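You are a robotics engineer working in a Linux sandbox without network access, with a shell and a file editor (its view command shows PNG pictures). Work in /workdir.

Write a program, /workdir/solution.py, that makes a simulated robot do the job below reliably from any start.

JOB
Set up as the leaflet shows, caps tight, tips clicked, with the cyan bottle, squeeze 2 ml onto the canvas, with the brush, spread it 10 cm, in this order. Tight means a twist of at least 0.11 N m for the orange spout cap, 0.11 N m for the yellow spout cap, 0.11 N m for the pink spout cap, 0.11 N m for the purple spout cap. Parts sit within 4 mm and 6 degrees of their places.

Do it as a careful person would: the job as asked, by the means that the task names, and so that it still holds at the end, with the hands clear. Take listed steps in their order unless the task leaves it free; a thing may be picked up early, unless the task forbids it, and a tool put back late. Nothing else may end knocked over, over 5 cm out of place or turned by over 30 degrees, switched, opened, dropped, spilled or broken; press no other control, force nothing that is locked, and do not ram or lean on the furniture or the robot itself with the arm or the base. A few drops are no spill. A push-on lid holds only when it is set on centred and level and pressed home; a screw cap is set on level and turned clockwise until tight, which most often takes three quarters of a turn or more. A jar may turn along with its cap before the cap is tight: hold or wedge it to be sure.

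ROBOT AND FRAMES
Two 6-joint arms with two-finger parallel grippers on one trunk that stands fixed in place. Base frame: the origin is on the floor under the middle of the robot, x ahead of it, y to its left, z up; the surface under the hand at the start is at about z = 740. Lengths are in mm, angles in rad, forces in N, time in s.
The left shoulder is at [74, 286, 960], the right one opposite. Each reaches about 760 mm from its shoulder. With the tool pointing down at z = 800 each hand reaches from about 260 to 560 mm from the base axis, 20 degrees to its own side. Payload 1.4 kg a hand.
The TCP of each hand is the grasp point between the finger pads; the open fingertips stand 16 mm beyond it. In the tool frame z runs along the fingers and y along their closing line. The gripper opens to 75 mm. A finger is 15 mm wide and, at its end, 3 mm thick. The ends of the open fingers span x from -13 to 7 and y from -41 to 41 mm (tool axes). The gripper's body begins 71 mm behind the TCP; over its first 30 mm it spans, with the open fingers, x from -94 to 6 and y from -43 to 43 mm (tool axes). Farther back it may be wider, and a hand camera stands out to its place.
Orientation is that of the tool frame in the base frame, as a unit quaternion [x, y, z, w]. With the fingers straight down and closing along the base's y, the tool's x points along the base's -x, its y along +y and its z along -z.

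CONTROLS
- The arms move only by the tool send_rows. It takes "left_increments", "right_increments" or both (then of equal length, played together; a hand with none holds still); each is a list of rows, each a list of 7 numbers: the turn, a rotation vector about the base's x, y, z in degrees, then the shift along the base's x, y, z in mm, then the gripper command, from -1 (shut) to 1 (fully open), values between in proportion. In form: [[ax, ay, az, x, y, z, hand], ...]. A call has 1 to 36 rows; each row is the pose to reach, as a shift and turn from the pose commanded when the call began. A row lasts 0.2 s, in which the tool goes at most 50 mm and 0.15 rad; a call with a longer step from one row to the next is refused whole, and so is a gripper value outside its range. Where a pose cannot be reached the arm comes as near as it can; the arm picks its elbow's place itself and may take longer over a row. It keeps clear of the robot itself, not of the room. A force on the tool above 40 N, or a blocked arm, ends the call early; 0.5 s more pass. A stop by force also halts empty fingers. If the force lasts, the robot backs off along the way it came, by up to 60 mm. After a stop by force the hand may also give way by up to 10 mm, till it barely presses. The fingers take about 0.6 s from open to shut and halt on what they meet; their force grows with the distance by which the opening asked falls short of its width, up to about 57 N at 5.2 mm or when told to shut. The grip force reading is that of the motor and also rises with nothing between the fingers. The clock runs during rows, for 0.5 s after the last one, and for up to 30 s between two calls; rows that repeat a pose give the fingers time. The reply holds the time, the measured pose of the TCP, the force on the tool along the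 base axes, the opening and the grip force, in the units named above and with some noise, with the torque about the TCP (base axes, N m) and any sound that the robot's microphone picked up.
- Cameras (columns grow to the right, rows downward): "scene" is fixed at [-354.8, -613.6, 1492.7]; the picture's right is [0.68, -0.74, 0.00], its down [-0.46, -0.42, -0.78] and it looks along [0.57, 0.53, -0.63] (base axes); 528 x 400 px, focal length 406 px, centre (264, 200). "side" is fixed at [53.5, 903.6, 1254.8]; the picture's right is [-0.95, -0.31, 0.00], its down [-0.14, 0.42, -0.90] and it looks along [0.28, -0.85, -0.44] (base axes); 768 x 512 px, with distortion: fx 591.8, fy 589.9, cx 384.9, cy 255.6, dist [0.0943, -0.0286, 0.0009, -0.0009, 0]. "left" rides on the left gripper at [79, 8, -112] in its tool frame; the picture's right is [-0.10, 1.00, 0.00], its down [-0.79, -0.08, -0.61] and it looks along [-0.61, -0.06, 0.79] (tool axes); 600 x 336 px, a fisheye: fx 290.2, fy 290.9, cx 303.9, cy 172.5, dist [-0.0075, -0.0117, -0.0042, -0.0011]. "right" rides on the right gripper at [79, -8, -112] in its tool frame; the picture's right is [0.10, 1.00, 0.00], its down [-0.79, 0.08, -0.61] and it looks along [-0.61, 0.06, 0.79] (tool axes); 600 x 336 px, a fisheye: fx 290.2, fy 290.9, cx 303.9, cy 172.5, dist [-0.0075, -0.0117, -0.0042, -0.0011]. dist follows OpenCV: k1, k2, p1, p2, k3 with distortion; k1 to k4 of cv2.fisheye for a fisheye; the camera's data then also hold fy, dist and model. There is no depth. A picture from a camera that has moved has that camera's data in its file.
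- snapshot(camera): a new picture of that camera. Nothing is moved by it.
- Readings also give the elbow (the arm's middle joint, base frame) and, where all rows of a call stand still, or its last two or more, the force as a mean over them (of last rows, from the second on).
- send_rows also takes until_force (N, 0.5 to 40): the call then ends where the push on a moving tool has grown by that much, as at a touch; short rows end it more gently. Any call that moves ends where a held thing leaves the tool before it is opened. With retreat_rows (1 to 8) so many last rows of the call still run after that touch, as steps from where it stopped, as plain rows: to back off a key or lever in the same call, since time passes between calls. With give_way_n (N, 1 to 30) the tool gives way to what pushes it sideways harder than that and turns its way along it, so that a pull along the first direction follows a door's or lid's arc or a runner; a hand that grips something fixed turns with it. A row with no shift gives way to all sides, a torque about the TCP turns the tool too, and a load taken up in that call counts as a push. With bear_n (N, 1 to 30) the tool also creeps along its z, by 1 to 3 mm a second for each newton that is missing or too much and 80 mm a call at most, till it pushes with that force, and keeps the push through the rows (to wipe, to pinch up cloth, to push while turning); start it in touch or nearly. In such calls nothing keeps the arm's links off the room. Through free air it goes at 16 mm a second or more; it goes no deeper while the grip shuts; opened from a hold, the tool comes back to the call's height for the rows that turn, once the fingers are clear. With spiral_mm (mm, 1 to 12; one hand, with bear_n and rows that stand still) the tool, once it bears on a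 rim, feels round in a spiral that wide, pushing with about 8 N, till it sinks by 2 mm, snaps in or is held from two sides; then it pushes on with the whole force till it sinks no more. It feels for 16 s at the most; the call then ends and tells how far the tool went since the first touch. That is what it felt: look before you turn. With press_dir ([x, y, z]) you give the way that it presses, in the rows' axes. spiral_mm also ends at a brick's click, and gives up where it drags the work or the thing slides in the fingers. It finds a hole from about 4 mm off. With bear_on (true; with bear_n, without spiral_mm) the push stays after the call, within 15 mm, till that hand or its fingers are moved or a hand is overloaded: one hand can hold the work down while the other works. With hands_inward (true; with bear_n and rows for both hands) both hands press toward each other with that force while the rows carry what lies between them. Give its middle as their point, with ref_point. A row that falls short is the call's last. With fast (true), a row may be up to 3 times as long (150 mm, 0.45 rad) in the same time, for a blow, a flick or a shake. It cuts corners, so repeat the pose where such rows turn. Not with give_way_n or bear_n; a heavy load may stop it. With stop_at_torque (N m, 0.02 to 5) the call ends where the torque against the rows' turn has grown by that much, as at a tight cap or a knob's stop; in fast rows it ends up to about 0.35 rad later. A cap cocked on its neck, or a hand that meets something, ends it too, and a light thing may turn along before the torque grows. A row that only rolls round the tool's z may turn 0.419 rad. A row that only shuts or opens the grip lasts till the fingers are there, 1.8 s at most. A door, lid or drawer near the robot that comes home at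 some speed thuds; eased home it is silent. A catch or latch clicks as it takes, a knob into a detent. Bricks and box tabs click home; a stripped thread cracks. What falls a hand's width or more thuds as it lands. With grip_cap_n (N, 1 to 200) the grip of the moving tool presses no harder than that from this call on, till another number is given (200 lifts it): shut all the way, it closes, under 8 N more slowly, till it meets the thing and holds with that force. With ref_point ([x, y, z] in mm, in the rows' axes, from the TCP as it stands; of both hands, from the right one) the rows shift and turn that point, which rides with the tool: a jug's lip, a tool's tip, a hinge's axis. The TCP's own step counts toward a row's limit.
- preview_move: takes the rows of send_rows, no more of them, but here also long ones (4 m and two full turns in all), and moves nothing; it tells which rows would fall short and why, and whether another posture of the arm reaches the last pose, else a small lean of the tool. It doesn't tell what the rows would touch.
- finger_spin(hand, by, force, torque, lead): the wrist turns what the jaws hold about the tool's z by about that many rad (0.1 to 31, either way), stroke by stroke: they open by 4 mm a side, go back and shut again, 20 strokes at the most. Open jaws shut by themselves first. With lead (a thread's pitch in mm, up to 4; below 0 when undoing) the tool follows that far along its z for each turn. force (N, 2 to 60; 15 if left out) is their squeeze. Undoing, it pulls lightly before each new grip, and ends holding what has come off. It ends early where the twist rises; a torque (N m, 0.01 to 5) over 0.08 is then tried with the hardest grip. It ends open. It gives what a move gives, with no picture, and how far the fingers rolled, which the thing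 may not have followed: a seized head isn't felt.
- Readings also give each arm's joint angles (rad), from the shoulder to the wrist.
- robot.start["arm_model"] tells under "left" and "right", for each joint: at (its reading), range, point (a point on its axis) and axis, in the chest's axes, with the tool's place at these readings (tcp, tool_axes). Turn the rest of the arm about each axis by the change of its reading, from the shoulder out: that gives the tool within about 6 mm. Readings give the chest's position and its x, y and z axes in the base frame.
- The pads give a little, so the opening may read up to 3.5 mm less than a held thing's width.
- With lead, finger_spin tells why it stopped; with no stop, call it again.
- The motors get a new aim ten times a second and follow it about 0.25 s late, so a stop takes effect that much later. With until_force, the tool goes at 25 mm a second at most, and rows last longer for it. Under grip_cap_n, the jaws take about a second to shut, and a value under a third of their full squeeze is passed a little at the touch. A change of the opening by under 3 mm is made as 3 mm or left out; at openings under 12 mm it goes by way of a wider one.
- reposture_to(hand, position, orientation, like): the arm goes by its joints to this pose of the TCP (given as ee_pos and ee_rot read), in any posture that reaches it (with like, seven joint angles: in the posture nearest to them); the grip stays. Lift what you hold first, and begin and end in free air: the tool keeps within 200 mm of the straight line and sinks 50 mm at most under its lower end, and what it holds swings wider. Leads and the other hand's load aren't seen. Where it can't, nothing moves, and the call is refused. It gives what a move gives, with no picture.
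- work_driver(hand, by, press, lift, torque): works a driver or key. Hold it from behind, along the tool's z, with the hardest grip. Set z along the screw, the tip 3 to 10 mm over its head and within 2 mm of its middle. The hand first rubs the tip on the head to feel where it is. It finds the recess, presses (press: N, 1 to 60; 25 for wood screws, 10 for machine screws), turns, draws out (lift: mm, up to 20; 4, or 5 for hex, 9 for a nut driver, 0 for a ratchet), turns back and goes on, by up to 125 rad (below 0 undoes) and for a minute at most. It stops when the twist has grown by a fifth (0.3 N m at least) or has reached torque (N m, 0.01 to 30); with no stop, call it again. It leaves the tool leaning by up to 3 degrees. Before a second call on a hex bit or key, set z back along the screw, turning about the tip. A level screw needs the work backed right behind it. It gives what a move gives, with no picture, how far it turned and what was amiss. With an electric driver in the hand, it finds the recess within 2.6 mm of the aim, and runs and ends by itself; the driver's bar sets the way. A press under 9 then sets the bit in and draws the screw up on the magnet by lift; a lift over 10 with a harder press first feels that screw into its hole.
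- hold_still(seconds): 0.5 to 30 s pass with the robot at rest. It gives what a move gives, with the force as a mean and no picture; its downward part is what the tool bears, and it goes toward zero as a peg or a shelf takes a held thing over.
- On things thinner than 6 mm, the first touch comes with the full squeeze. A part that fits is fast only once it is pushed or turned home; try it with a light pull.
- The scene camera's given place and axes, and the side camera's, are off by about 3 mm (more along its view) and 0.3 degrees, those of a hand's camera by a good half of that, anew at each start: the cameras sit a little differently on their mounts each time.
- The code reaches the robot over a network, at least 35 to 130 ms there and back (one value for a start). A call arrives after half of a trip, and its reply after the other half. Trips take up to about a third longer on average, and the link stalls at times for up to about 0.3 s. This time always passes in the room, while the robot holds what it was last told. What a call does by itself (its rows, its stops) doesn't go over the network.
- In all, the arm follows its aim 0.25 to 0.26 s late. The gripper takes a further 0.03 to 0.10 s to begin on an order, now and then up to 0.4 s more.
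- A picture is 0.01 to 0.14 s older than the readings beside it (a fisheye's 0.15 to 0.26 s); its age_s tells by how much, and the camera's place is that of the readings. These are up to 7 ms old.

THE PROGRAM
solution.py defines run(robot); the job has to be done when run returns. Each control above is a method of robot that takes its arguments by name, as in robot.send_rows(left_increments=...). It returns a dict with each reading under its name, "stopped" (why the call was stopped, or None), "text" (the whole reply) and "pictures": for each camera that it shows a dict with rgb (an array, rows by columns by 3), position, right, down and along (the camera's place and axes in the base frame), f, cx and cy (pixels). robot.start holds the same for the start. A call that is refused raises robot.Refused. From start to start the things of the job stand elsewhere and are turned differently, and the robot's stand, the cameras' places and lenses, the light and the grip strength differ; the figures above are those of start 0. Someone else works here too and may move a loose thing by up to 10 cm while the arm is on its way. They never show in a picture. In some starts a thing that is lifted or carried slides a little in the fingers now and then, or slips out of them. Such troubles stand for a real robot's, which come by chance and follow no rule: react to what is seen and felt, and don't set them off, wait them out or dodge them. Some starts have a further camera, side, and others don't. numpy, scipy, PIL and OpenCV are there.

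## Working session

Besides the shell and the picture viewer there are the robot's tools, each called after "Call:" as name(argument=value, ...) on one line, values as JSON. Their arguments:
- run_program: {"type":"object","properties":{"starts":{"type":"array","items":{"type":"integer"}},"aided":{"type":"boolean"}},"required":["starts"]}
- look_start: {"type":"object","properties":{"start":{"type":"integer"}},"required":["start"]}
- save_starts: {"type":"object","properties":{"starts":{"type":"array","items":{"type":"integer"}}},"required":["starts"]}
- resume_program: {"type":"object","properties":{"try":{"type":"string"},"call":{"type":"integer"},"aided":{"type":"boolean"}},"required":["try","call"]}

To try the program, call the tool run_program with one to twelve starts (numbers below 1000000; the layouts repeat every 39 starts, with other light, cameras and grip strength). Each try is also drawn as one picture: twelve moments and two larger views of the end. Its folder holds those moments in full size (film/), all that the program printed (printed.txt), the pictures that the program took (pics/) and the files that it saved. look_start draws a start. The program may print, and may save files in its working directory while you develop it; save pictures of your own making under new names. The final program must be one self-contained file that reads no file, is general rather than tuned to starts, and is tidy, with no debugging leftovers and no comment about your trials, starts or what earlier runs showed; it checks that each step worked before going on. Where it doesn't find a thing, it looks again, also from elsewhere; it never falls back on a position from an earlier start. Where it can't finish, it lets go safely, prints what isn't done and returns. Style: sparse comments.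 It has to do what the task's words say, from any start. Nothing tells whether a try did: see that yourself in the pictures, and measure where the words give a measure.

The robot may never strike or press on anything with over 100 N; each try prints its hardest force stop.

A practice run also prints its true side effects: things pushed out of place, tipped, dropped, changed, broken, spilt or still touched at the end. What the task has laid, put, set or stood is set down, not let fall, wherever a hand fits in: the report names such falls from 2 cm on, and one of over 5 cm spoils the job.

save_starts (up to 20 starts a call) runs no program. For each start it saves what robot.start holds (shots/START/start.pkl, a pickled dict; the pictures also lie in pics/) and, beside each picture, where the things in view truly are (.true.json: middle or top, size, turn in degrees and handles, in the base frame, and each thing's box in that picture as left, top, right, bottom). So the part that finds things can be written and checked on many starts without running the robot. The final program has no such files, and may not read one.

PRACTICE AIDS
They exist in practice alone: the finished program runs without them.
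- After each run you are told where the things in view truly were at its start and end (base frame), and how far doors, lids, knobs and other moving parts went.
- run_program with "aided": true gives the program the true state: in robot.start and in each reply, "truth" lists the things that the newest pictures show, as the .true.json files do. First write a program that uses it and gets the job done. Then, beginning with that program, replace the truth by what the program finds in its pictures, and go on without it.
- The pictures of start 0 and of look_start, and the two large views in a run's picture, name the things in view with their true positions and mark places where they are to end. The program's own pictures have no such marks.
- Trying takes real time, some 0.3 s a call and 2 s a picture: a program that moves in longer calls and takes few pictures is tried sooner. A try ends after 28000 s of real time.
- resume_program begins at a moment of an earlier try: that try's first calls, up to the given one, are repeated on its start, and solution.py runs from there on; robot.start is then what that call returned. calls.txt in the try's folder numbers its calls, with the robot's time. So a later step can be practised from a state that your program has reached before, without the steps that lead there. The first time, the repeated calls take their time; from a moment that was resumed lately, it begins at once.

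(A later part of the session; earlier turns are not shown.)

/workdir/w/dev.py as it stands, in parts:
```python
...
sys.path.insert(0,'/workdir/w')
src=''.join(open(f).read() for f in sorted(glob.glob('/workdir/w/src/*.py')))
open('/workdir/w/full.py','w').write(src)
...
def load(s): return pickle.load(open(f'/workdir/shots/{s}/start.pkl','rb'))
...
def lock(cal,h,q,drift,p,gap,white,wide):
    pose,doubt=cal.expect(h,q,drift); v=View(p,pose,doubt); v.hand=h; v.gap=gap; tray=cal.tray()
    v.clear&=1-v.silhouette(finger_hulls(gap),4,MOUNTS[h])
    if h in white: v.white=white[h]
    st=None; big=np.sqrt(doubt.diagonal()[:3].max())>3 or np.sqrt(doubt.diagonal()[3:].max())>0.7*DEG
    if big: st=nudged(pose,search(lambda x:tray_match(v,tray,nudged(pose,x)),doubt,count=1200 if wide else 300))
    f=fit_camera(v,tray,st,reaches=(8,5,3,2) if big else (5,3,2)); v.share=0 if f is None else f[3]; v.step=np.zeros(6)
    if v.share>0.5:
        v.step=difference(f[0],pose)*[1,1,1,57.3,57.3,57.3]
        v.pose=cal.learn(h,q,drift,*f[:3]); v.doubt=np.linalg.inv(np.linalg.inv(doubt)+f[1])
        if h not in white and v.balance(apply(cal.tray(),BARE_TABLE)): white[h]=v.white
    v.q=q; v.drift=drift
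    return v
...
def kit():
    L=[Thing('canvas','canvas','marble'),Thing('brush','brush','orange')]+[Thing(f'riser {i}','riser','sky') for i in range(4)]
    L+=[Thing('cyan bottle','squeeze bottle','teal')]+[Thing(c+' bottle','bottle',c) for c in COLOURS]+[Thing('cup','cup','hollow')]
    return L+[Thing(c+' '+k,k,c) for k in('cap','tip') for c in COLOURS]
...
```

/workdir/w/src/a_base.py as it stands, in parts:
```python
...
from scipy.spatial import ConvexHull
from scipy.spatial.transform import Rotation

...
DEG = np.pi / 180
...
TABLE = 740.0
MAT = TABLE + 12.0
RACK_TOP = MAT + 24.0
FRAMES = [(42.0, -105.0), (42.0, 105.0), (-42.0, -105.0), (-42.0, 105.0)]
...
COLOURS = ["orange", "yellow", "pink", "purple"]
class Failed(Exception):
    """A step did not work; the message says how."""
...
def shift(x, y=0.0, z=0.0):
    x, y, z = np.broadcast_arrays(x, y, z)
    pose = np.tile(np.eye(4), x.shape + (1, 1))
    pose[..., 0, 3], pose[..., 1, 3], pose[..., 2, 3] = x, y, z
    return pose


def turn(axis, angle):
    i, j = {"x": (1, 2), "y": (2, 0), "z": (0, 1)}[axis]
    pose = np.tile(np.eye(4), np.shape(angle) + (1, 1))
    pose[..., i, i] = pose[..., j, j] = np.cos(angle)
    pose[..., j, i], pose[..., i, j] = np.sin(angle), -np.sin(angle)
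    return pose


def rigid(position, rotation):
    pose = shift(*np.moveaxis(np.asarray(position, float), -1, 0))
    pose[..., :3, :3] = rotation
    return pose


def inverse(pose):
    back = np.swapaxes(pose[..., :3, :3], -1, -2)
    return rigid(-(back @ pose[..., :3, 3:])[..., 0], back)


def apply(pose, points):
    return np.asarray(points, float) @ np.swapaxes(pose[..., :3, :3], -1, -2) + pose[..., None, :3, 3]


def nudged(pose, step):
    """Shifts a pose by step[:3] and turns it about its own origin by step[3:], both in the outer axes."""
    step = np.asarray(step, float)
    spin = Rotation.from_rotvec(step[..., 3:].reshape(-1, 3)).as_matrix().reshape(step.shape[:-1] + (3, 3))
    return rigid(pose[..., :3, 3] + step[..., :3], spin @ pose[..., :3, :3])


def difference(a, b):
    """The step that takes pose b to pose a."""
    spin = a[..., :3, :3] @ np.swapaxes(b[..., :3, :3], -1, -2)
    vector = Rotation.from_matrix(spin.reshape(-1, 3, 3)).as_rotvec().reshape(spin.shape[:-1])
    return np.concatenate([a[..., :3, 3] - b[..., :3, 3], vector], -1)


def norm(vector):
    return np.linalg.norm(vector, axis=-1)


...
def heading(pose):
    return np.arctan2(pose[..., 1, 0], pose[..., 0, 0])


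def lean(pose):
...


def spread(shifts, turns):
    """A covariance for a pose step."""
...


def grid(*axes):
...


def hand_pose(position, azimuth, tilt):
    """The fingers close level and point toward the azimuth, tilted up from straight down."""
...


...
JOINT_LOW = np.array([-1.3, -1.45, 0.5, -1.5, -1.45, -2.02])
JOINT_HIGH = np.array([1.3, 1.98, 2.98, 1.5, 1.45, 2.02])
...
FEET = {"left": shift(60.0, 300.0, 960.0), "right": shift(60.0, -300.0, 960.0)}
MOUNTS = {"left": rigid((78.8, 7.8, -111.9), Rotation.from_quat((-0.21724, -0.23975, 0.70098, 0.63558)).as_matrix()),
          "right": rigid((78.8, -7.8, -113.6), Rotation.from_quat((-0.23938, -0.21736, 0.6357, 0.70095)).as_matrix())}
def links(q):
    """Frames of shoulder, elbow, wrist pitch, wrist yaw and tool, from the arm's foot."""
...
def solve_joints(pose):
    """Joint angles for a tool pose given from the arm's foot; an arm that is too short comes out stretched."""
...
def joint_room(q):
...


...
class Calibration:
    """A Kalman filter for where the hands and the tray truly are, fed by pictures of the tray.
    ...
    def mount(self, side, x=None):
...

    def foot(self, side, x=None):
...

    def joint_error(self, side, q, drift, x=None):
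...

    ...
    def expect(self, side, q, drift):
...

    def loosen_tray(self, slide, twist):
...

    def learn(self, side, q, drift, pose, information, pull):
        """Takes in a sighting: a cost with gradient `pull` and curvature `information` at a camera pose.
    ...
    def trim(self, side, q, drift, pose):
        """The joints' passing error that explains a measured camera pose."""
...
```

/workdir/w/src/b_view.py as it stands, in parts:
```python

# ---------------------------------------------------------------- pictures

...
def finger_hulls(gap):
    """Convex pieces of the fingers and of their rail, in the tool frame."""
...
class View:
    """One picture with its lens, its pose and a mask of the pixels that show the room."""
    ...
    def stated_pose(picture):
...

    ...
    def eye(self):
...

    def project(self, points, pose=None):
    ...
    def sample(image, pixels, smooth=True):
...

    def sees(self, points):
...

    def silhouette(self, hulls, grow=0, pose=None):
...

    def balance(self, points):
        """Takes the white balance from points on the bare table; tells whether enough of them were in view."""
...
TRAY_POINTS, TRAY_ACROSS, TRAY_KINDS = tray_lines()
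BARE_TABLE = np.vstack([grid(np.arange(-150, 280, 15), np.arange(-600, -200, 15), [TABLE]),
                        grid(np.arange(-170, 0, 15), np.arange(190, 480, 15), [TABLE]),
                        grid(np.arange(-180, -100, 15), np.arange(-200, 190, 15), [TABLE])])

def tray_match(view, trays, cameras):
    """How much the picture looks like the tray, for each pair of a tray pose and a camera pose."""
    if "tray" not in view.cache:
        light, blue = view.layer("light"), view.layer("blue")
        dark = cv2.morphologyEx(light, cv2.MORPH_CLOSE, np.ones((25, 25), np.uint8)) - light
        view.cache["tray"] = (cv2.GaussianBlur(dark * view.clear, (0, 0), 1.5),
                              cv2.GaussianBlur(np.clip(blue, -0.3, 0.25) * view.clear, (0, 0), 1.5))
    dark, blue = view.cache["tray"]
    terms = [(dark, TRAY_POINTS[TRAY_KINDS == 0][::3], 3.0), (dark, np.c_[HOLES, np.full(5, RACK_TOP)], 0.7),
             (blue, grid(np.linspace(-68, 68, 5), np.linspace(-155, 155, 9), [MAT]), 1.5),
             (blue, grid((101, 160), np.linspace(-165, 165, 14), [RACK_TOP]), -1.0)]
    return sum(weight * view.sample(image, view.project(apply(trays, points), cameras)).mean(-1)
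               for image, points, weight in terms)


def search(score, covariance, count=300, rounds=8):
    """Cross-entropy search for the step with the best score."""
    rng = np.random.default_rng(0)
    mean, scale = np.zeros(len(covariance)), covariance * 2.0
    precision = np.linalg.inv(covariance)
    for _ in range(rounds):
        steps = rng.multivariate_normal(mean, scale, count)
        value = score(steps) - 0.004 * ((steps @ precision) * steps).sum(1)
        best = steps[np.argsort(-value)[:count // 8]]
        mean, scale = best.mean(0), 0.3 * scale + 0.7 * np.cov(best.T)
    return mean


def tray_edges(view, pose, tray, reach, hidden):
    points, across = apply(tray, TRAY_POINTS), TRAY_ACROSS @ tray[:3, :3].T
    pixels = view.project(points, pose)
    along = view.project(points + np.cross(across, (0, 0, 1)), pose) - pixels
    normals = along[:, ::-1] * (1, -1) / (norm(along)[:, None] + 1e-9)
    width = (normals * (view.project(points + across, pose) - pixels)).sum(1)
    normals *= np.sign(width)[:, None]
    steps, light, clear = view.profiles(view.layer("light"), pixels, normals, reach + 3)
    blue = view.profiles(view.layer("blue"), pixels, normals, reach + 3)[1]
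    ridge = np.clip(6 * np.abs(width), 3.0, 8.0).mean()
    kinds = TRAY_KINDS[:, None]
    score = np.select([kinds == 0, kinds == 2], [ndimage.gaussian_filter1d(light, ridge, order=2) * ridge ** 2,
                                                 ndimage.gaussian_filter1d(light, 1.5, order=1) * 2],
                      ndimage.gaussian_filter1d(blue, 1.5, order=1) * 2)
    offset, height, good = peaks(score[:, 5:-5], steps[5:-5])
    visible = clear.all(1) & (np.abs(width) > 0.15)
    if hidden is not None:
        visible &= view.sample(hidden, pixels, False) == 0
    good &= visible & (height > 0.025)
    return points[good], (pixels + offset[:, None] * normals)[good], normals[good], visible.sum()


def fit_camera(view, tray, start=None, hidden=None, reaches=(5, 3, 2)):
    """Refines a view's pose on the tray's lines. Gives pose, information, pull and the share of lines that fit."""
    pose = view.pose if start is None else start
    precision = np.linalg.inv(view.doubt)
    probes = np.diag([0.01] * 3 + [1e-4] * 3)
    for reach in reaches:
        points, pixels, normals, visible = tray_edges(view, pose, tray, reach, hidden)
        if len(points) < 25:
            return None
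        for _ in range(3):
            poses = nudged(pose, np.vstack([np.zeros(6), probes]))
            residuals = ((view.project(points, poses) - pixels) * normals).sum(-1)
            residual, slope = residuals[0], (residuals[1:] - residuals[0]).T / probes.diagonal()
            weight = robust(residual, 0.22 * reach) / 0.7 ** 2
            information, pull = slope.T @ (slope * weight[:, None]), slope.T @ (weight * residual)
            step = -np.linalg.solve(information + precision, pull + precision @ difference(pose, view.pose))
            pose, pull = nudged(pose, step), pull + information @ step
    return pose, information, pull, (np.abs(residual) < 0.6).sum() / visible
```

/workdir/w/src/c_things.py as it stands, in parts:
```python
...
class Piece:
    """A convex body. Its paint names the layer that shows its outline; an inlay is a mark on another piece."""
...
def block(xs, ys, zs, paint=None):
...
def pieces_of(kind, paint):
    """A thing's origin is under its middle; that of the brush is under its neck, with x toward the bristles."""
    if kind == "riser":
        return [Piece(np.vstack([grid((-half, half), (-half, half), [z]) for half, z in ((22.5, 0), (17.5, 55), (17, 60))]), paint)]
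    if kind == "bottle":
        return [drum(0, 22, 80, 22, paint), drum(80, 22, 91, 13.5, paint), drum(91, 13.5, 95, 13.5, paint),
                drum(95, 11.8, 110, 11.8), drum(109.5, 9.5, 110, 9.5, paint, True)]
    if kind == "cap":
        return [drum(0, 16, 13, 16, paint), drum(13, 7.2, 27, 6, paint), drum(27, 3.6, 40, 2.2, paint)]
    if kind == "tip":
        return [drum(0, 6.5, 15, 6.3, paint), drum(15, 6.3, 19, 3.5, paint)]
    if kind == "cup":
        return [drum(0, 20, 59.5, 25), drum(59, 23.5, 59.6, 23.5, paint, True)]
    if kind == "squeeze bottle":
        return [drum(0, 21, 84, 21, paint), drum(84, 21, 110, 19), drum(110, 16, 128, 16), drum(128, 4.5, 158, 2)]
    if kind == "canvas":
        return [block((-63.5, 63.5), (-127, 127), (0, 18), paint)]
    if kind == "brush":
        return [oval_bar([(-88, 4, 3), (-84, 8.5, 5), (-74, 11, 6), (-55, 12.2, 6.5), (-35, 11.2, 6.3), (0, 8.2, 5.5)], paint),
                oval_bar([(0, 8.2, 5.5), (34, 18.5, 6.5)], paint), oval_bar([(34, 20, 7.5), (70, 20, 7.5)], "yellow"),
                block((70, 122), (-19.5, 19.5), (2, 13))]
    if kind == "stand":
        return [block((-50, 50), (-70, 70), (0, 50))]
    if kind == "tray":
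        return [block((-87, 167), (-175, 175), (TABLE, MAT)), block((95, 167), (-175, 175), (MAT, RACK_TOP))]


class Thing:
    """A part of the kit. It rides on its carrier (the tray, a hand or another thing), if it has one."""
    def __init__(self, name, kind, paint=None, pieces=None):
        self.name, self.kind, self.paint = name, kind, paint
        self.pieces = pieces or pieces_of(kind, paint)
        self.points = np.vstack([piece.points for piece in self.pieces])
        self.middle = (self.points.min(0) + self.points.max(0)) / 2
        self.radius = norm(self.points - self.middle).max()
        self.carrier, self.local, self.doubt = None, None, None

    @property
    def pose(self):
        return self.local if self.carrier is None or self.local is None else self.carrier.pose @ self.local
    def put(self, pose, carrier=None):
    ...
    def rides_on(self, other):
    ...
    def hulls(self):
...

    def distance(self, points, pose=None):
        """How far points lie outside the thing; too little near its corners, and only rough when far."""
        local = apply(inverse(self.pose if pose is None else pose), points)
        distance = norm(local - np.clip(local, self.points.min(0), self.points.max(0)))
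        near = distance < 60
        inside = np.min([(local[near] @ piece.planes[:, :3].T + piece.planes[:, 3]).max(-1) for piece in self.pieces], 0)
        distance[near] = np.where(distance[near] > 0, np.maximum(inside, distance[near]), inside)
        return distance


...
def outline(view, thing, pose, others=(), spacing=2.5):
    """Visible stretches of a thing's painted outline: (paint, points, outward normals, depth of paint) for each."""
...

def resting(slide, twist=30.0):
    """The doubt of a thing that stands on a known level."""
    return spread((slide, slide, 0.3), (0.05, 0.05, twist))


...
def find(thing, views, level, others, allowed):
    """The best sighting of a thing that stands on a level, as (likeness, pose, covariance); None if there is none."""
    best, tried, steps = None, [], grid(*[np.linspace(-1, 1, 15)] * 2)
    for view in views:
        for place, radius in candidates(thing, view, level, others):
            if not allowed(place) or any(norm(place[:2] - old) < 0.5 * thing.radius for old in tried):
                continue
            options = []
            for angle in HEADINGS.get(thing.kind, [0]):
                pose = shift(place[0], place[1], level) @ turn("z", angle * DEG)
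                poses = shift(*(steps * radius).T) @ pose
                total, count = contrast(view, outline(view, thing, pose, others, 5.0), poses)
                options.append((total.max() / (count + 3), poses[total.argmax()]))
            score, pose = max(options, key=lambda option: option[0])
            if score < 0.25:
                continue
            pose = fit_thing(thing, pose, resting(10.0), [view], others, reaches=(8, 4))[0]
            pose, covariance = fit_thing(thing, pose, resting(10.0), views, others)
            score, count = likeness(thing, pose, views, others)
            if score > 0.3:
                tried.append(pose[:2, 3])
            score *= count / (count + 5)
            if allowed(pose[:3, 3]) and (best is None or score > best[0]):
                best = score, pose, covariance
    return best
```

```bash
cd /workdir/w; python - <<'E'
s=open('src/c_things.py').read()
s=s.replace('''        self.carrier, self.local, self.doubt = None, None, None
''','''        self.carrier, self.local, self.doubt = None, None, None
        self.fold = {"riser": 4, "canvas": 1, "brush": 1}.get(kind, 36)
        self.lost = True
''')
s=s.replace('''    def distance(self, points, pose=None):''','''    def balls(self):
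        """Rows of centre and radius that roughly fill the thing."""
        low, high = self.points.min(0), self.points.max(0)
        counts = (high - low) // 44 * 2 + 1 + 2 * (np.arange(3) == 2)
        centres = low + (grid(*map(np.arange, counts)) + 0.5) / counts * (high - low)
        return np.c_[centres, np.maximum(-self.distance(centres, np.eye(4)), 0) + 6]

    def distance(self, points, pose=None):''')
s=s.replace('''def resting(slide, twist=30.0):
    """The doubt of a thing that stands on a known level."""
    return spread((slide, slide, 0.3), (0.05, 0.05, twist))
''','''def resting(thing, slide):
    """The doubt of a thing that stands on a known level."""
    return spread((slide, slide, 0.3), (0.05, 0.05, 0.01 if thing.fold > 4 else 2 * slide))
''')
s=s.replace('resting(10.0)','resting(thing, 10.0)')
s=s.replace('''    if kind == "tray":
        return [block((-87, 167), (-175, 175), (TABLE, MAT)), block((95, 167), (-175, 175), (MAT, RACK_TOP))]
''','''    return [block((-87, 167), (-175, 175), (TABLE, MAT)), block((95, 167), (-175, 175), (MAT, RACK_TOP))]
''')
open('src/c_things.py','w').write(s)
E
cat > src/d_arm.py <<'E'


# ---------------------------------------------------------------- moving an arm

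STIFFNESS = np.array([80.0, 80.0, 80.0, 10.0, 10.0, 10.0])
FRICTION = np.array([4.0, 10.0, 10.0, 8.0, 5.0, 4.0]) * 1e-3
FINGER_BALLS = np.array([(3.5, 1.5, 14.5, 2), (-4, 1.5, 12.5, 2), (2.5, 2.5, 3, 3), (-12, 2.5, 1, 3), (1.5, 4, -11, 5),
                         (-10, 4, -11, 5), (-22, 3, -12, 5), (-2, 8, -28, 10), (-28, 5, -28, 9), (-7, 13, -50, 16),
                         (-35, 10, -52, 16), (-7, 13, -64, 16), (-55, 10, -64, 18)], float)
HAND_BALLS = np.vstack([np.c_[grid((-12, -44, -76), (-26, 0, 26), [-86]), np.full(9, 23)],
                        [(-44, 0, -115, 36), (-44, 0, -150, 38), (8, 0, -113, 13), (32, 0, -113, 12), (56, 0, -113, 12)]])


class Slipped(Failed):
    """The thing has left the fingers."""


def ramp(length, stride):
    """Shares of a way for successive rows, easing in and out."""
    count = max(int(np.ceil(length / stride)), 1)
    speeds = np.r_[0.5, np.ones(count - 1), 0.5] if count < 3 else np.r_[0.35, 0.7, np.ones(count - 2), 0.65, 0.3]
    return np.cumsum(speeds) / speeds.sum()


class Arm:
    """One arm. Its joints are springs, so each aim is wound up against friction and against the load."""

    def __init__(self, robot, calibration, side):
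        self.robot, self.calibration, self.side = robot, calibration, side
        self.read(robot.start)
        self.goal, self.aim, self.opening = self.q, self.q, self.gap
        self.heading, self.drift, self.trim, self.bias = np.zeros((4, 6))
        self.force = np.zeros(3)
        self.held = None

    def read(self, reply):
        pose = rigid(reply[self.side + "_ee_pos"], Rotation.from_quat(reply[self.side + "_ee_rot"]).as_matrix())
        self.q = solve_joints(inverse(FEET[self.side]) @ pose)
        self.gap = reply[self.side + "_finger_gap"]

    @property
    def pose(self):
        return self.calibration.tool(self.side, self.q, self.drift, self.trim)

    @property
    def target(self):
        return self.calibration.tool(self.side, self.goal, self.drift, self.trim)

    def motors(self, poses):
        return self.calibration.motors(self.side, poses, self.drift, self.trim)

    def balls(self, q, gap, load=True):
        """Centres and radii of balls that cover the fingers, the hand, what it holds, and the arm."""
        frames = links(q + self.calibration.joint_error(self.side, q, 0.0) + self.trim)
        shoulder, elbow, pitch, yaw, tool = (self.calibration.foot(self.side) @ frame for frame in frames)
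        finger = FINGER_BALLS + (0, gap / 2, 0, 0)
        hand = np.vstack([np.stack([finger, finger * (1, -1, 1, 1)], 1).reshape(-1, 4), HAND_BALLS,
                          np.r_[self.calibration.mount(self.side)[:3, 3], 18]])
        if load and self.held is not None:
            filling = self.held.balls()
            hand = np.vstack([hand, np.c_[apply(self.held.local, filling[:, :3]), filling[:, 3]]])
        centres = [apply(tool, hand[:, :3]), apply(yaw, [(0, 0, 0), (0, 0, 35)]),
                   apply(pitch, [(0, 0, 0)]), apply(elbow @ turn("y", q[..., 2] - np.pi / 2), grid((0, 60, 120, 180), [0], [50])),
                   apply(shoulder @ turn("y", q[..., 1]), grid([0], [0], (140, 200, 264)))]
        return np.concatenate(centres, -2), np.r_[hand[:, 3], np.full(10, 45.0)]

    def windup(self, q, force):
        """How far the aims must lead the joints for the tool to exert a force."""
        places = links(q[..., None, :] + np.vstack([np.zeros(6), np.eye(6) * 1e-5]))[-1][..., :3, 3]
        return ((places[..., 1:, :] - places[..., :1, :]) * force[..., None, :]).sum(-1) / 1e-2 / STIFFNESS

    def play(self, path, opening=None, force=None, rest=0, **options):
        """Goes through joint angles, one set a row; the force changes evenly on the way. Tells if it got through."""
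        force = self.force if force is None else np.asarray(force, float)
        forces = np.linspace(self.force, force, len(path) + 1)[1:]
        aims = np.array(path) + self.windup(np.array(path), forces) + self.bias
        for aim, q in zip(aims, path):
            step = q - self.goal
            self.heading = np.where(np.abs(step) > 2e-4, np.sign(step), self.heading)
            self.drift, self.goal = np.clip(self.drift + step / 0.0016, -1, 1), q
            aim += FRICTION * self.heading
        self.force = force
        self.opening = self.opening if opening is None else opening
        return self.send(list(aims) + [aims[-1]] * rest, **options)

    def send(self, aims, **options):
        rows, last = [], self.aim
        for aim in np.clip(aims, JOINT_LOW - 0.03, JOINT_HIGH + 0.03):
            step = difference(*links(np.array([aim, last]))[-1])
            rows += list(np.linspace(last, aim, 2 + int(max(norm(step[:3]) / 47, norm(step[3:]) / 0.14)))[1:])
            last = aim
        for part in np.array_split(np.array(rows), 1 + (len(rows) - 1) // 36):
            steps = difference(links(part)[-1], links(self.aim)[-1])
            increments = np.c_[steps[:, 3:] / DEG, steps[:, :3], np.full(len(part), np.clip(self.opening / 37.5 - 1, -1, 1))]
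            reply = self.robot.send_rows(**{self.side + "_increments": increments.tolist()}, **options)
            self.read(reply)
            self.aim = part[-1]
            DEV.sent(self, reply, options)  # dev
            if reply["stopped"]:
                self.aim = self.goal = self.q
                self.heading, self.bias, self.force = np.zeros(6), np.zeros(6), np.zeros(3)
                return False
        return True

    def follow(self, corners, stride=36.0, **options):
        """Goes straight in joint space from corner to corner."""
        corners = np.vstack([self.goal, corners])
        length = np.r_[0, np.cumsum(joint_way(corners[:-1], corners[1:]) + 1e-6)]
        at = ramp(length[-1], stride) * length[-1]
        return self.play(np.stack([np.interp(at, length, c) for c in corners.T], 1), **options)

    def glide(self, pose, stride=12.0, **options):
        """Goes straight to a pose."""
        step = difference(pose, self.target)
        shares = ramp(max(norm(step[:3]), 250 * norm(step[3:])), stride)
        return self.play(self.motors(nudged(self.target, shares[:, None] * step)), **options)

    def settle(self, pose, tolerance=0.6):
        """Works off what the readings show of a miss, joint by joint."""
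        for _ in range(5):
            miss = difference(pose, self.pose)
            DEV.note("settle", miss * (1, 1, 1, 1000, 1000, 1000), (self.motors(pose) - self.q) * 1000, self.heading)  # dev
            if norm(miss[:3] * (1, 1, 0.5)) < tolerance and norm(miss[3:]) < 0.015 * tolerance:
                break
            want = self.motors(pose)
            short = np.where(np.abs(want - self.q) > (0.0006, 0.001, 0.001, 0.002, 0.002, 0.003), want - self.q, 0.0)
            self.bias = self.bias + short * np.where(short * self.heading > 0, 0.9, 0.3)
            self.goal = want - short
            self.play([want], rest=1)

    def grip(self, opening, squeeze=None):
        options = {} if squeeze is None else {"grip_cap_n": squeeze}
        self.opening = opening
        return self.send([self.aim] * (2 if squeeze is None else 5), **options)


def joint_way(a, b):
    """About how far the hand goes between two sets of joint angles."""
    return norm((a - b) * (450, 400, 350, 330, 330, 300))
E
cat > src/e_world.py <<'E'


# ---------------------------------------------------------------- what is known of the room

PARKED = {"left": np.array([0.35, 0.0, 1.6, 1.25, 0.0, 0.0]), "right": np.array([-0.15, 0.0, 1.6, 1.25, 0.0, 0.0])}
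SURVEY = {"left": [(290, 90, 960, -35, -5), (290, 240, 960, -20, -8), (280, 380, 960, 10, -8), (420, 250, 960, -60, 25),
                   (380, 160, 940, -10, 15)],
          "right": [(290, -90, 975, 35, -3), (280, -270, 975, 20, -5), (270, -400, 975, -10, -5), (440, -320, 975, 0, 12),
                    (430, -230, 975, 65, 25), (400, -160, 975, 10, 15)]}


def crowding(clearance):
    return np.where(clearance > 0, (7 / (np.abs(clearance) + 1.5)) ** 2, np.inf)


class World:
    """The arms, the things, and the ways of looking at them and of moving among them."""

    def __init__(self, robot):
        self.robot, self.calibration = robot, Calibration()
        self.arms = [Arm(robot, self.calibration, side) for side in FEET]
        self.tray = Thing("tray", "tray")
        self.tray.put(self.calibration.tray())
        self.canvas, self.brush = Thing("canvas", "canvas", "marble"), Thing("brush", "brush", "orange")
        self.cyan, self.cup = Thing("cyan bottle", "squeeze bottle", "teal"), Thing("drip cup", "cup", "hollow")
        self.risers = [Thing("riser", "riser", "sky") for _ in FRAMES]
        self.bottles, self.caps, self.tips = ([Thing(f"{colour} {kind}", kind, colour) for colour in COLOURS]
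                                              for kind in ("bottle", "cap", "tip"))
        self.things = [self.canvas, self.brush, *self.risers, self.cyan, *self.bottles, self.cup, *self.caps, *self.tips]
        self.fixtures = [self.tray]
        self.plate = Thing("base plate", "room", pieces=[block((-90, 172), (-445, 445), (790, 862))])
        self.plate.put(np.eye(4))
        self.room = [self.plate]
        self.white = {}

    def other(self, arm):
        return self.arms[arm is self.arms[0]]

    def solids(self, *without):
        return [thing for thing in self.fixtures + self.things if thing.local is not None
                and not any(thing is left or thing.rides_on(left) for left in without)]

    def on_table(self, place):
        x, y = apply(inverse(self.tray.pose), place)[0, :2]
        return -215 < x < 400 and abs(y) < 700 and not (-80 < x < 330 and abs(y) < 170)

    # Looking

    def look(self, arm):
        """Takes a picture and learns from the tray in it where the camera is."""
        picture = self.robot.snapshot(camera=arm.side)["pictures"][arm.side]
        arm.q = solve_joints(inverse(FEET[arm.side]) @ View.stated_pose(picture) @ inverse(MOUNTS[arm.side]))
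        view = View(picture, *self.calibration.expect(arm.side, arm.q, arm.drift))
        view.arm, view.q, view.drift = arm, arm.q, arm.drift
        view.clear &= 1 - view.silhouette(finger_hulls(arm.gap), 3, self.calibration.mount(arm.side))
        centres, radii = self.other(arm).balls(self.other(arm).q, self.other(arm).gap)
        for pixel, size in zip(view.project(centres), radii / norm(centres - view.eye) * view.focal[0]):
            cv2.circle(view.clear, tuple(map(int, pixel)), int(1.1 * size) + 2, 0, -1)
        view.white = self.white.get(arm.side, view.white)
        view.placed = self.place_view(view)
        if view.placed:
            arm.trim = self.calibration.trim(arm.side, arm.q, arm.drift, view.pose)
            if arm.side not in self.white and view.balance(apply(self.tray.pose, BARE_TABLE)):
                self.white[arm.side] = view.white
        else:
            view.pose = arm.pose @ self.calibration.mount(arm.side)
            view.doubt = spread(0.7, 0.15)
        DEV.viewed(self, view)  # dev
        return view

    def place_view(self, view):
        """Fits a view to the tray, which may have slid; tells whether that worked."""
        calibration, tray, state = self.calibration, self.tray.pose, (view.arm.side, view.q, view.drift)
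        hidden = view.silhouette([hull for thing in self.solids(self.plate) if thing is not self.tray
                                  and norm(thing.pose[:2, 3] - view.eye[:2]) < 700 for hull in thing.hulls()], 2)
        saved = calibration.covariance.copy()
        best = None
        for slide in (0, 4, 50):
            calibration.loosen_tray(slide, slide / 5)
            view.pose, view.doubt = calibration.expect(*state)
            vague = view.doubt.diagonal()[:3].max() > 3 ** 2 or view.doubt.diagonal()[3:].max() > (0.7 * DEG) ** 2
            start = None
            if view.doubt.diagonal()[:3].max() > 12 ** 2 or view.doubt.diagonal()[3:].max() > (1.2 * DEG) ** 2:
                start = nudged(view.pose, search(lambda x: tray_match(view, tray, nudged(view.pose, x), hidden), view.doubt))
            fit = fit_camera(view, tray, start, hidden, (8, 5, 3, 2) if vague else (5, 3, 2))
            if fit is None:
                break
            step = difference(fit[0], view.pose)
            surprise = step @ np.linalg.solve(view.doubt, step)
            DEV.note("tray", slide, fit[3], surprise, step * (1, 1, 1, 57.3, 57.3, 57.3))  # dev
            if fit[3] > (0.7 if slide > 10 else 0.55) and surprise < 25:
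                best = fit
                break
        if best is None:
            calibration.covariance = saved
            view.pose, view.doubt = calibration.expect(*state)
            return False
        view.doubt = np.linalg.inv(np.linalg.inv(view.doubt) + best[1]) + spread(0.15, 0.03)
        view.pose = calibration.learn(*state, *best[:3])
        self.tray.put(calibration.tray())
        return True

    def level_of(self, thing):
        return TABLE + 50 if thing is self.canvas else TABLE

    def seek(self, thing, views, allowed):
        """Searches the views for a thing; tells whether it was found."""
        others = [other for other in self.solids(thing) if not getattr(other, "lost", False) or other in self.fixtures]
        found = find(thing, views, self.level_of(thing), others, allowed)
        DEV.note("seek", thing.name, found and (found[0], found[1][:3, 3]))  # dev
        if found is None or found[0] < (0.3 if thing is self.cup else 0.45):
            return False
        thing.put(found[1])
        thing.doubt, thing.lost = found[2], False
        return True

    def survey(self):
        """Calibrates both hands on the tray and finds all things."""
        views = []
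        for arm in self.arms:
            self.travel(arm, PARKED[arm.side], opening=10, careful=False)
        for arm in self.arms:
            for x, y, z, azimuth, tilt in SURVEY[arm.side]:
                self.travel(arm, arm.motors(hand_pose((x, y, z), azimuth * DEG, tilt * DEG)), careful=False)
                views.append(self.look(arm))
            self.travel(arm, PARKED[arm.side], careful=False)
        if len(self.white) < 2:
            raise Failed("the tray was not found")
        for view in views:
            view.white, view.cache = self.white[view.arm.side], {}
            view.pose, view.doubt = self.calibration.expect(view.arm.side, view.q, view.drift)
            fit = fit_camera(view, self.tray.pose)
            if fit is not None and fit[3] > 0.55:
                view.pose = fit[0]
        for thing in self.things:
            self.seek(thing, views, self.on_table)
        self.furnish()
        DEV.surveyed(self, views)  # dev

    def furnish(self):
        """Adds the canvas's stand, the wall and the room that the leaflet may take."""
        tray = self.tray.pose
        deepest = max([apply(inverse(tray), thing.pose[:3, 3])[0, 0] for thing in self.things if not thing.lost] + [155])
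        wedges = [Piece([(x + dx, y, TABLE + z) for y in ys for dx, z in ((0, 0), (125, 280), (300, 0), (300, 280))])
                  for x, ys in ((183, (-190, 300)), (deepest + 35, (-360, -190)))]
        behind = Thing("leaflet", "room", pieces=wedges + [block((-300, 500), (-800, -720), (TABLE, 1400))])
        behind.put(tray)
        self.room = [self.plate, behind]
        if not self.canvas.lost:
            stand = Thing("stand", "stand")
            stand.put(self.canvas.pose @ shift(0, 0, -50))
            self.fixtures = [self.tray, stand]

    # Moving

    def clearance(self, arm, q, gap, without=(), load=True, partner=True):
        """The least distance between the arm and the room, for each set of joint angles."""
        centres, radii = arm.balls(q, gap, load)
        above = centres[..., 2] - radii - TABLE
        # The fingertips may go right down to the table.
        above[..., :8] += 12
        least = above.min(-1)
        low, high = centres.min((0, 1)) - 90, centres.max((0, 1)) + 90
        for thing in self.solids(arm, *without) + self.room:
            middle = apply(thing.pose, thing.middle)[0]
            if norm(middle - np.clip(middle, low, high)) < thing.radius:
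                least = np.minimum(least, (thing.distance(centres) - radii).min(-1))
        if partner:
            there, sizes = self.other(arm).balls(self.other(arm).q, self.other(arm).gap)
            apart = cdist(centres.reshape(-1, 3), there[18:]) - sizes[18:]
            least = np.minimum(least, (apart.min(1).reshape(centres.shape[:2]) - radii).min(-1) - 30)
        return least

    def route(self, arm, goal, gap, upright):
        """Corners of a free way in joint space, as short and as roomy as can be found."""
        ends = np.array([arm.goal, goal])
        poses = self.calibration.tool(arm.side, ends)
        inward = (FEET[arm.side][:3, 3] - poses[:, :3, 3]) * (1, 1, 0)
        inward /= norm(inward)[:, None]
        rng = np.random.default_rng(1)
        lifts = grid((0, 35, 80, 130), (0, 35, 80, 130))
        plain = np.zeros((len(lifts), 2, 3))
        plain[..., 2] = lifts
        varied = rng.uniform(0, 120, (40, 2, 1)) * inward + rng.uniform((-25, -25, 20), (25, 25, 220), (40, 2, 3))
        best = np.inf, None
        for offsets in (plain, varied):
            vias = np.clip(arm.motors(shift(*np.moveaxis(offsets, -1, 0)) @ poses), JOINT_LOW + 0.02, JOINT_HIGH - 0.02)
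            for pair in vias:
                corners = np.vstack([ends[0], pair, ends[1]])
                length = np.r_[0, np.cumsum(joint_way(corners[:-1], corners[1:]) + 1e-6)]
                if length[-1] / 100 > best[0]:
                    continue
                at = np.linspace(0, length[-1], 3 + int(length[-1] / 22))[1:-1]
                q = np.stack([np.interp(at, length, c) for c in corners.T], 1)
                allowance = np.clip(18 - 0.3 * np.minimum(at, length[-1] - at), 0, None)
                cost = length[-1] / 100 + 3 * crowding(self.clearance(arm, q, gap) - 10 + allowance).max()
                if upright:
                    cost += (lean(self.calibration.tool(arm.side, q) @ arm.held.local).max() / (14 * DEG)) ** 4
                if cost < best[0]:
                    best = cost, corners[1:]
            if best[0] < joint_way(*ends) / 100 + 4:
                break
        if best[1] is None:
            raise Failed("no free way for the arm")
        return best[1]

    def travel(self, arm, goal, opening=None, careful=True, upright=None, rest=1):
        gap = max(arm.gap, opening or 0)
        upright = arm.held is not None if upright is None else upright
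        corners = self.route(arm, goal, gap, upright) if careful else [goal]
        arm.trim, arm.bias = np.zeros(6), np.zeros(6)
        if not arm.follow(corners, 40.0 if arm.held is None else 30.0, opening=opening, rest=rest):
            raise Failed("the arm was stopped on its way")

    def make_way(self, arm):
        other = self.other(arm)
        if joint_way(other.goal, PARKED[other.side]) > 20:
            self.travel(other, PARKED[other.side], rest=0)
E
python - <<'E'
import re
s=open('/workdir/w/src/a_base.py').read()
s=s.replace('from scipy.spatial.transform','from scipy.spatial.distance import cdist\nfrom scipy.spatial.transform')
open('/workdir/w/src/a_base.py','w').write(s)
s=open('/workdir/w/src/b_view.py').read()
s=s.replace('def tray_match(view, trays, cameras):','def tray_match(view, tray, cameras, hidden):')
s=s.replace('"""How much the picture looks like the tray, for each pair of a tray pose and a camera pose."""','"""How much the picture looks like the tray from each of the camera poses."""')
s=s.replace('''        view.cache["tray"] = (cv2.GaussianBlur(dark * view.clear, (0, 0), 1.5),
                              cv2.GaussianBlur(np.clip(blue, -0.3, 0.25) * view.clear, (0, 0), 1.5))''','''        view.cache["tray"] = [cv2.GaussianBlur(image * view.clear * (1 - hidden), (0, 0), 1.5)
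                              for image in (dark, np.clip(blue, -0.3, 0.25))]''')
s=s.replace('apply(trays, points)','apply(tray, points)')
s=s.replace('def search(score, covariance, count=300, rounds=8):','def search(score, covariance, count=800, rounds=8):')
s=s.replace('''    if hidden is not None:
        visible &= view.sample(hidden, pixels, False) == 0
''','''    if hidden is not None:
        visible &= view.sample(hidden, pixels, False) == 0
''')
s=s.replace('''        if len(points) < 25:
            return None
''','''        if visible < 30:
            return None
''')
open('/workdir/w/src/b_view.py','w').write(s)
E
cat > devhooks.py <<'E'


import pickle, time, os
from PIL import Image, ImageDraw
np.set_printoptions(precision=2, suppress=True, linewidth=200)


class Dev:
    def __init__(self):
        self.log, self.n, self.calls, self.t, self.sends = None, 0, 0, 0, []
        self.quiet = False
    def note(self, *a):
        if self.log is None:
            self.log = open("log.txt", "w")
        print(f"[{self.calls} t{self.t:.0f} c{time.process_time():.0f}]", *[f"{x:.2f}" if isinstance(x, (float, np.floating)) else x for x in a], file=self.log, flush=True)
    def sent(self, arm, reply, options):
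        self.t = reply["t"]
        s = arm.side
        self.note("  sent", s[0], "lag", ((arm.aim - arm.q) * 1000).round(), "miss", difference(arm.target, arm.pose)[:3].round(1), "gap", arm.gap, "gf", reply[s + "_grip_force"],
                  "F", reply.get(s + "_mean force", reply[s + "_ft_force"]), "T", reply[s + "_wrist_torque"], options or "", reply["stopped"] or "")
        extra = [l for l in reply["text"].split("\n") if not l.startswith(("t:", "left_", "right_", "chest ", "left joints", "right joints")) and l.strip()]
        if extra and extra != [reply["stopped"]]:
            self.note("  TEXT", extra)
    def viewed(self, world, view):
        self.n += 1
        view.n = self.n
        self.note("view", self.n, view.arm.side, "placed" if view.placed else "-", "tray", world.calibration.x[-3:] * (1, 1, 57.3))
    def draw(self, world, view, tag="", things=None, scale=1.5):
        im = Image.fromarray(view.rgb).resize((int(view.rgb.shape[1] * scale), int(view.rgb.shape[0] * scale)), Image.BICUBIC)
        d = ImageDraw.Draw(im)
        for t in things or world.things:
            if t.local is None or norm(t.pose[:3, 3] - view.eye) > 700: continue
            for paint, pts, n, dep in outline(view, t, t.pose, world.solids() if things else ()):
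                for x, y in (view.project(apply(t.pose, pts)) + 0.5) * scale - 0.5: d.point((x, y), fill=(255, 0, 0) if t.lost else (0, 255, 0))
        P = apply(world.tray.pose, TRAY_POINTS)
        for x, y in (view.project(P)[view.sees(P)] + 0.5) * scale - 0.5: d.point((x, y), fill=(255, 255, 0))
        im = im.rotate(180) if view.fisheye else im
        ImageDraw.Draw(im).text((5, 20), f"{view.n} {tag}", fill=(255, 255, 0))
        os.makedirs("v", exist_ok=True); im.save(f"v/{view.n:03d}.jpg", quality=88)
    def surveyed(self, world, views):
        for v in views: self.draw(world, v, "survey")
        for t in world.things: self.note(t.name, None if t.lost else (t.pose[:3, 3], heading(t.pose) / DEG))
        for side in FEET: self.note(side, world.calibration.part(side)[:18] / DEG, world.calibration.part(side)[18:24], world.calibration.part(side)[24:] / DEG)
    def save(self, world, name):
        pickle.dump(dict(state=freeze(world), calls=self.calls, n=self.n), open(f"state_{name}.pkl", "wb"))
        self.note("SAVED", name, "call", self.calls)


def freeze(obj):
    import io
    class P(pickle.Pickler):
        def persistent_id(self, o):
            if isinstance(o, Counting): return "robot"
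            if isinstance(o, type) and globals().get(o.__name__) is o and o.__module__ == __name__: return "class " + o.__name__
    b = io.BytesIO(); P(b).dump(obj); return b.getvalue()


def thaw(path, robot=None):
    import io
    D = pickle.load(open(path, "rb"))
    class U(pickle.Unpickler):
        def persistent_load(self, pid): return robot if pid == "robot" else globals()[pid[6:]]
    DEV.calls, DEV.n = D["calls"], D["n"]
    return U(io.BytesIO(D["state"])).load()


class Counting:
    """Counts the calls and keeps the replies for a replay."""
    def __init__(self, robot):
        self.robot, self.start, self.Refused = robot, robot.start, robot.Refused
        self.file = open("replies.pkl", "wb")
        self.keep(robot.start, "start", {})
    def keep(self, reply, name, kw):
        slim = dict(reply)
        if name != "start":
            slim["pictures"] = {c: dict(p, rgb=cv2.imencode(".png", p["rgb"])[1]) for c, p in (reply.get("pictures") or {}).items()}
        pickle.dump((name, kw, slim), self.file); self.file.flush()
    def __getattr__(self, name):
        if name.startswith("__"): raise AttributeError(name)
        def call(**kw):
            reply = getattr(self.robot, name)(**kw)
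            DEV.calls += 1
            self.keep(reply, name, kw)
            return reply
        return call


DEV = Dev()
E
cat > build.py <<'E'
import sys,glob,re
src=''.join(open(f).read() for f in sorted(glob.glob('/workdir/w/src/*.py')))
if len(sys.argv)>1 and sys.argv[1]=='final':
    src=''.join(l for l in src.splitlines(True) if not l.rstrip().endswith('# dev'))
else:
    src+=open('/workdir/w/devhooks.py').read()+''.join('\n\n'+open(f).read() for f in sys.argv[1:])
compile(src,'solution.py','exec')
open('/workdir/solution.py','w').write(src); print(len(src.splitlines()),'lines')
E
sed -i "s#^src=''.join(open(f).read() for f in sorted(glob.glob('/workdir/w/src/\*.py')))#src=''.join(open(f).read() for f in sorted(glob.glob('/workdir/w/src/*.py')))+open('/workdir/w/devhooks.py').read()#" dev.py
sed -i 's/tray_match(v,tray,nudged(pose,x))/tray_match(v,tray,nudged(pose,x),v.clear*0)/' dev.py
cat > x1.py <<'E'
def run(robot):
    w = World(Counting(robot))
    w.survey()
    DEV.save(w, "survey")
    print("lost:", [t.name for t in w.things if t.lost])
E
cat > t13.py <<'E'
from dev import *
for h in FEET:
    print(h,(FEET[h]@links(PARKED[h])[-1])[:3,3])
    for x,y,z,a,t in SURVEY[h]:
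        q=solve_joints(inverse(FEET[h])@hand_pose((x,y,z),a*DEG,t*DEG)); print(q,joint_room(q))
E
python t13.py; python build.py x1.py
```

```text
left [ 335.79  400.67 1034.02]
[-0.72  0.4   1.44  1.39 -0.01 -0.11] 0.11137279330097982
[-0.28  0.17  1.76  1.36  0.01  0.07] 0.1433261954829188
[0.31 0.15 1.78 1.35 0.02 0.13] 0.1468396543210586
[-0.07  0.21  1.67  1.01 -0.36  0.93] 0.492274033646634
[-0.41  0.23  1.71  0.94  0.06 -0.23] 0.5570415461291551
right [ 350.29 -343.87 1034.02]
[0.72 0.37 1.42 1.41 0.01 0.11] 0.09151088117174666
[ 0.18  0.05  1.81  1.36 -0.01 -0.17] 0.13523587986393792
[-0.39  0.09  1.77  1.37 -0.02 -0.22] 0.13322830016893938
[-0.05  0.4   1.35  1.18  0.01 -0.05] 0.316494225105453
[ 0.12  0.27  1.54  1.1   0.37 -0.97] 0.40395880668637485
[ 0.39  0.29  1.49  1.1  -0.06  0.21] 0.4020807281805574
1198 lines
```

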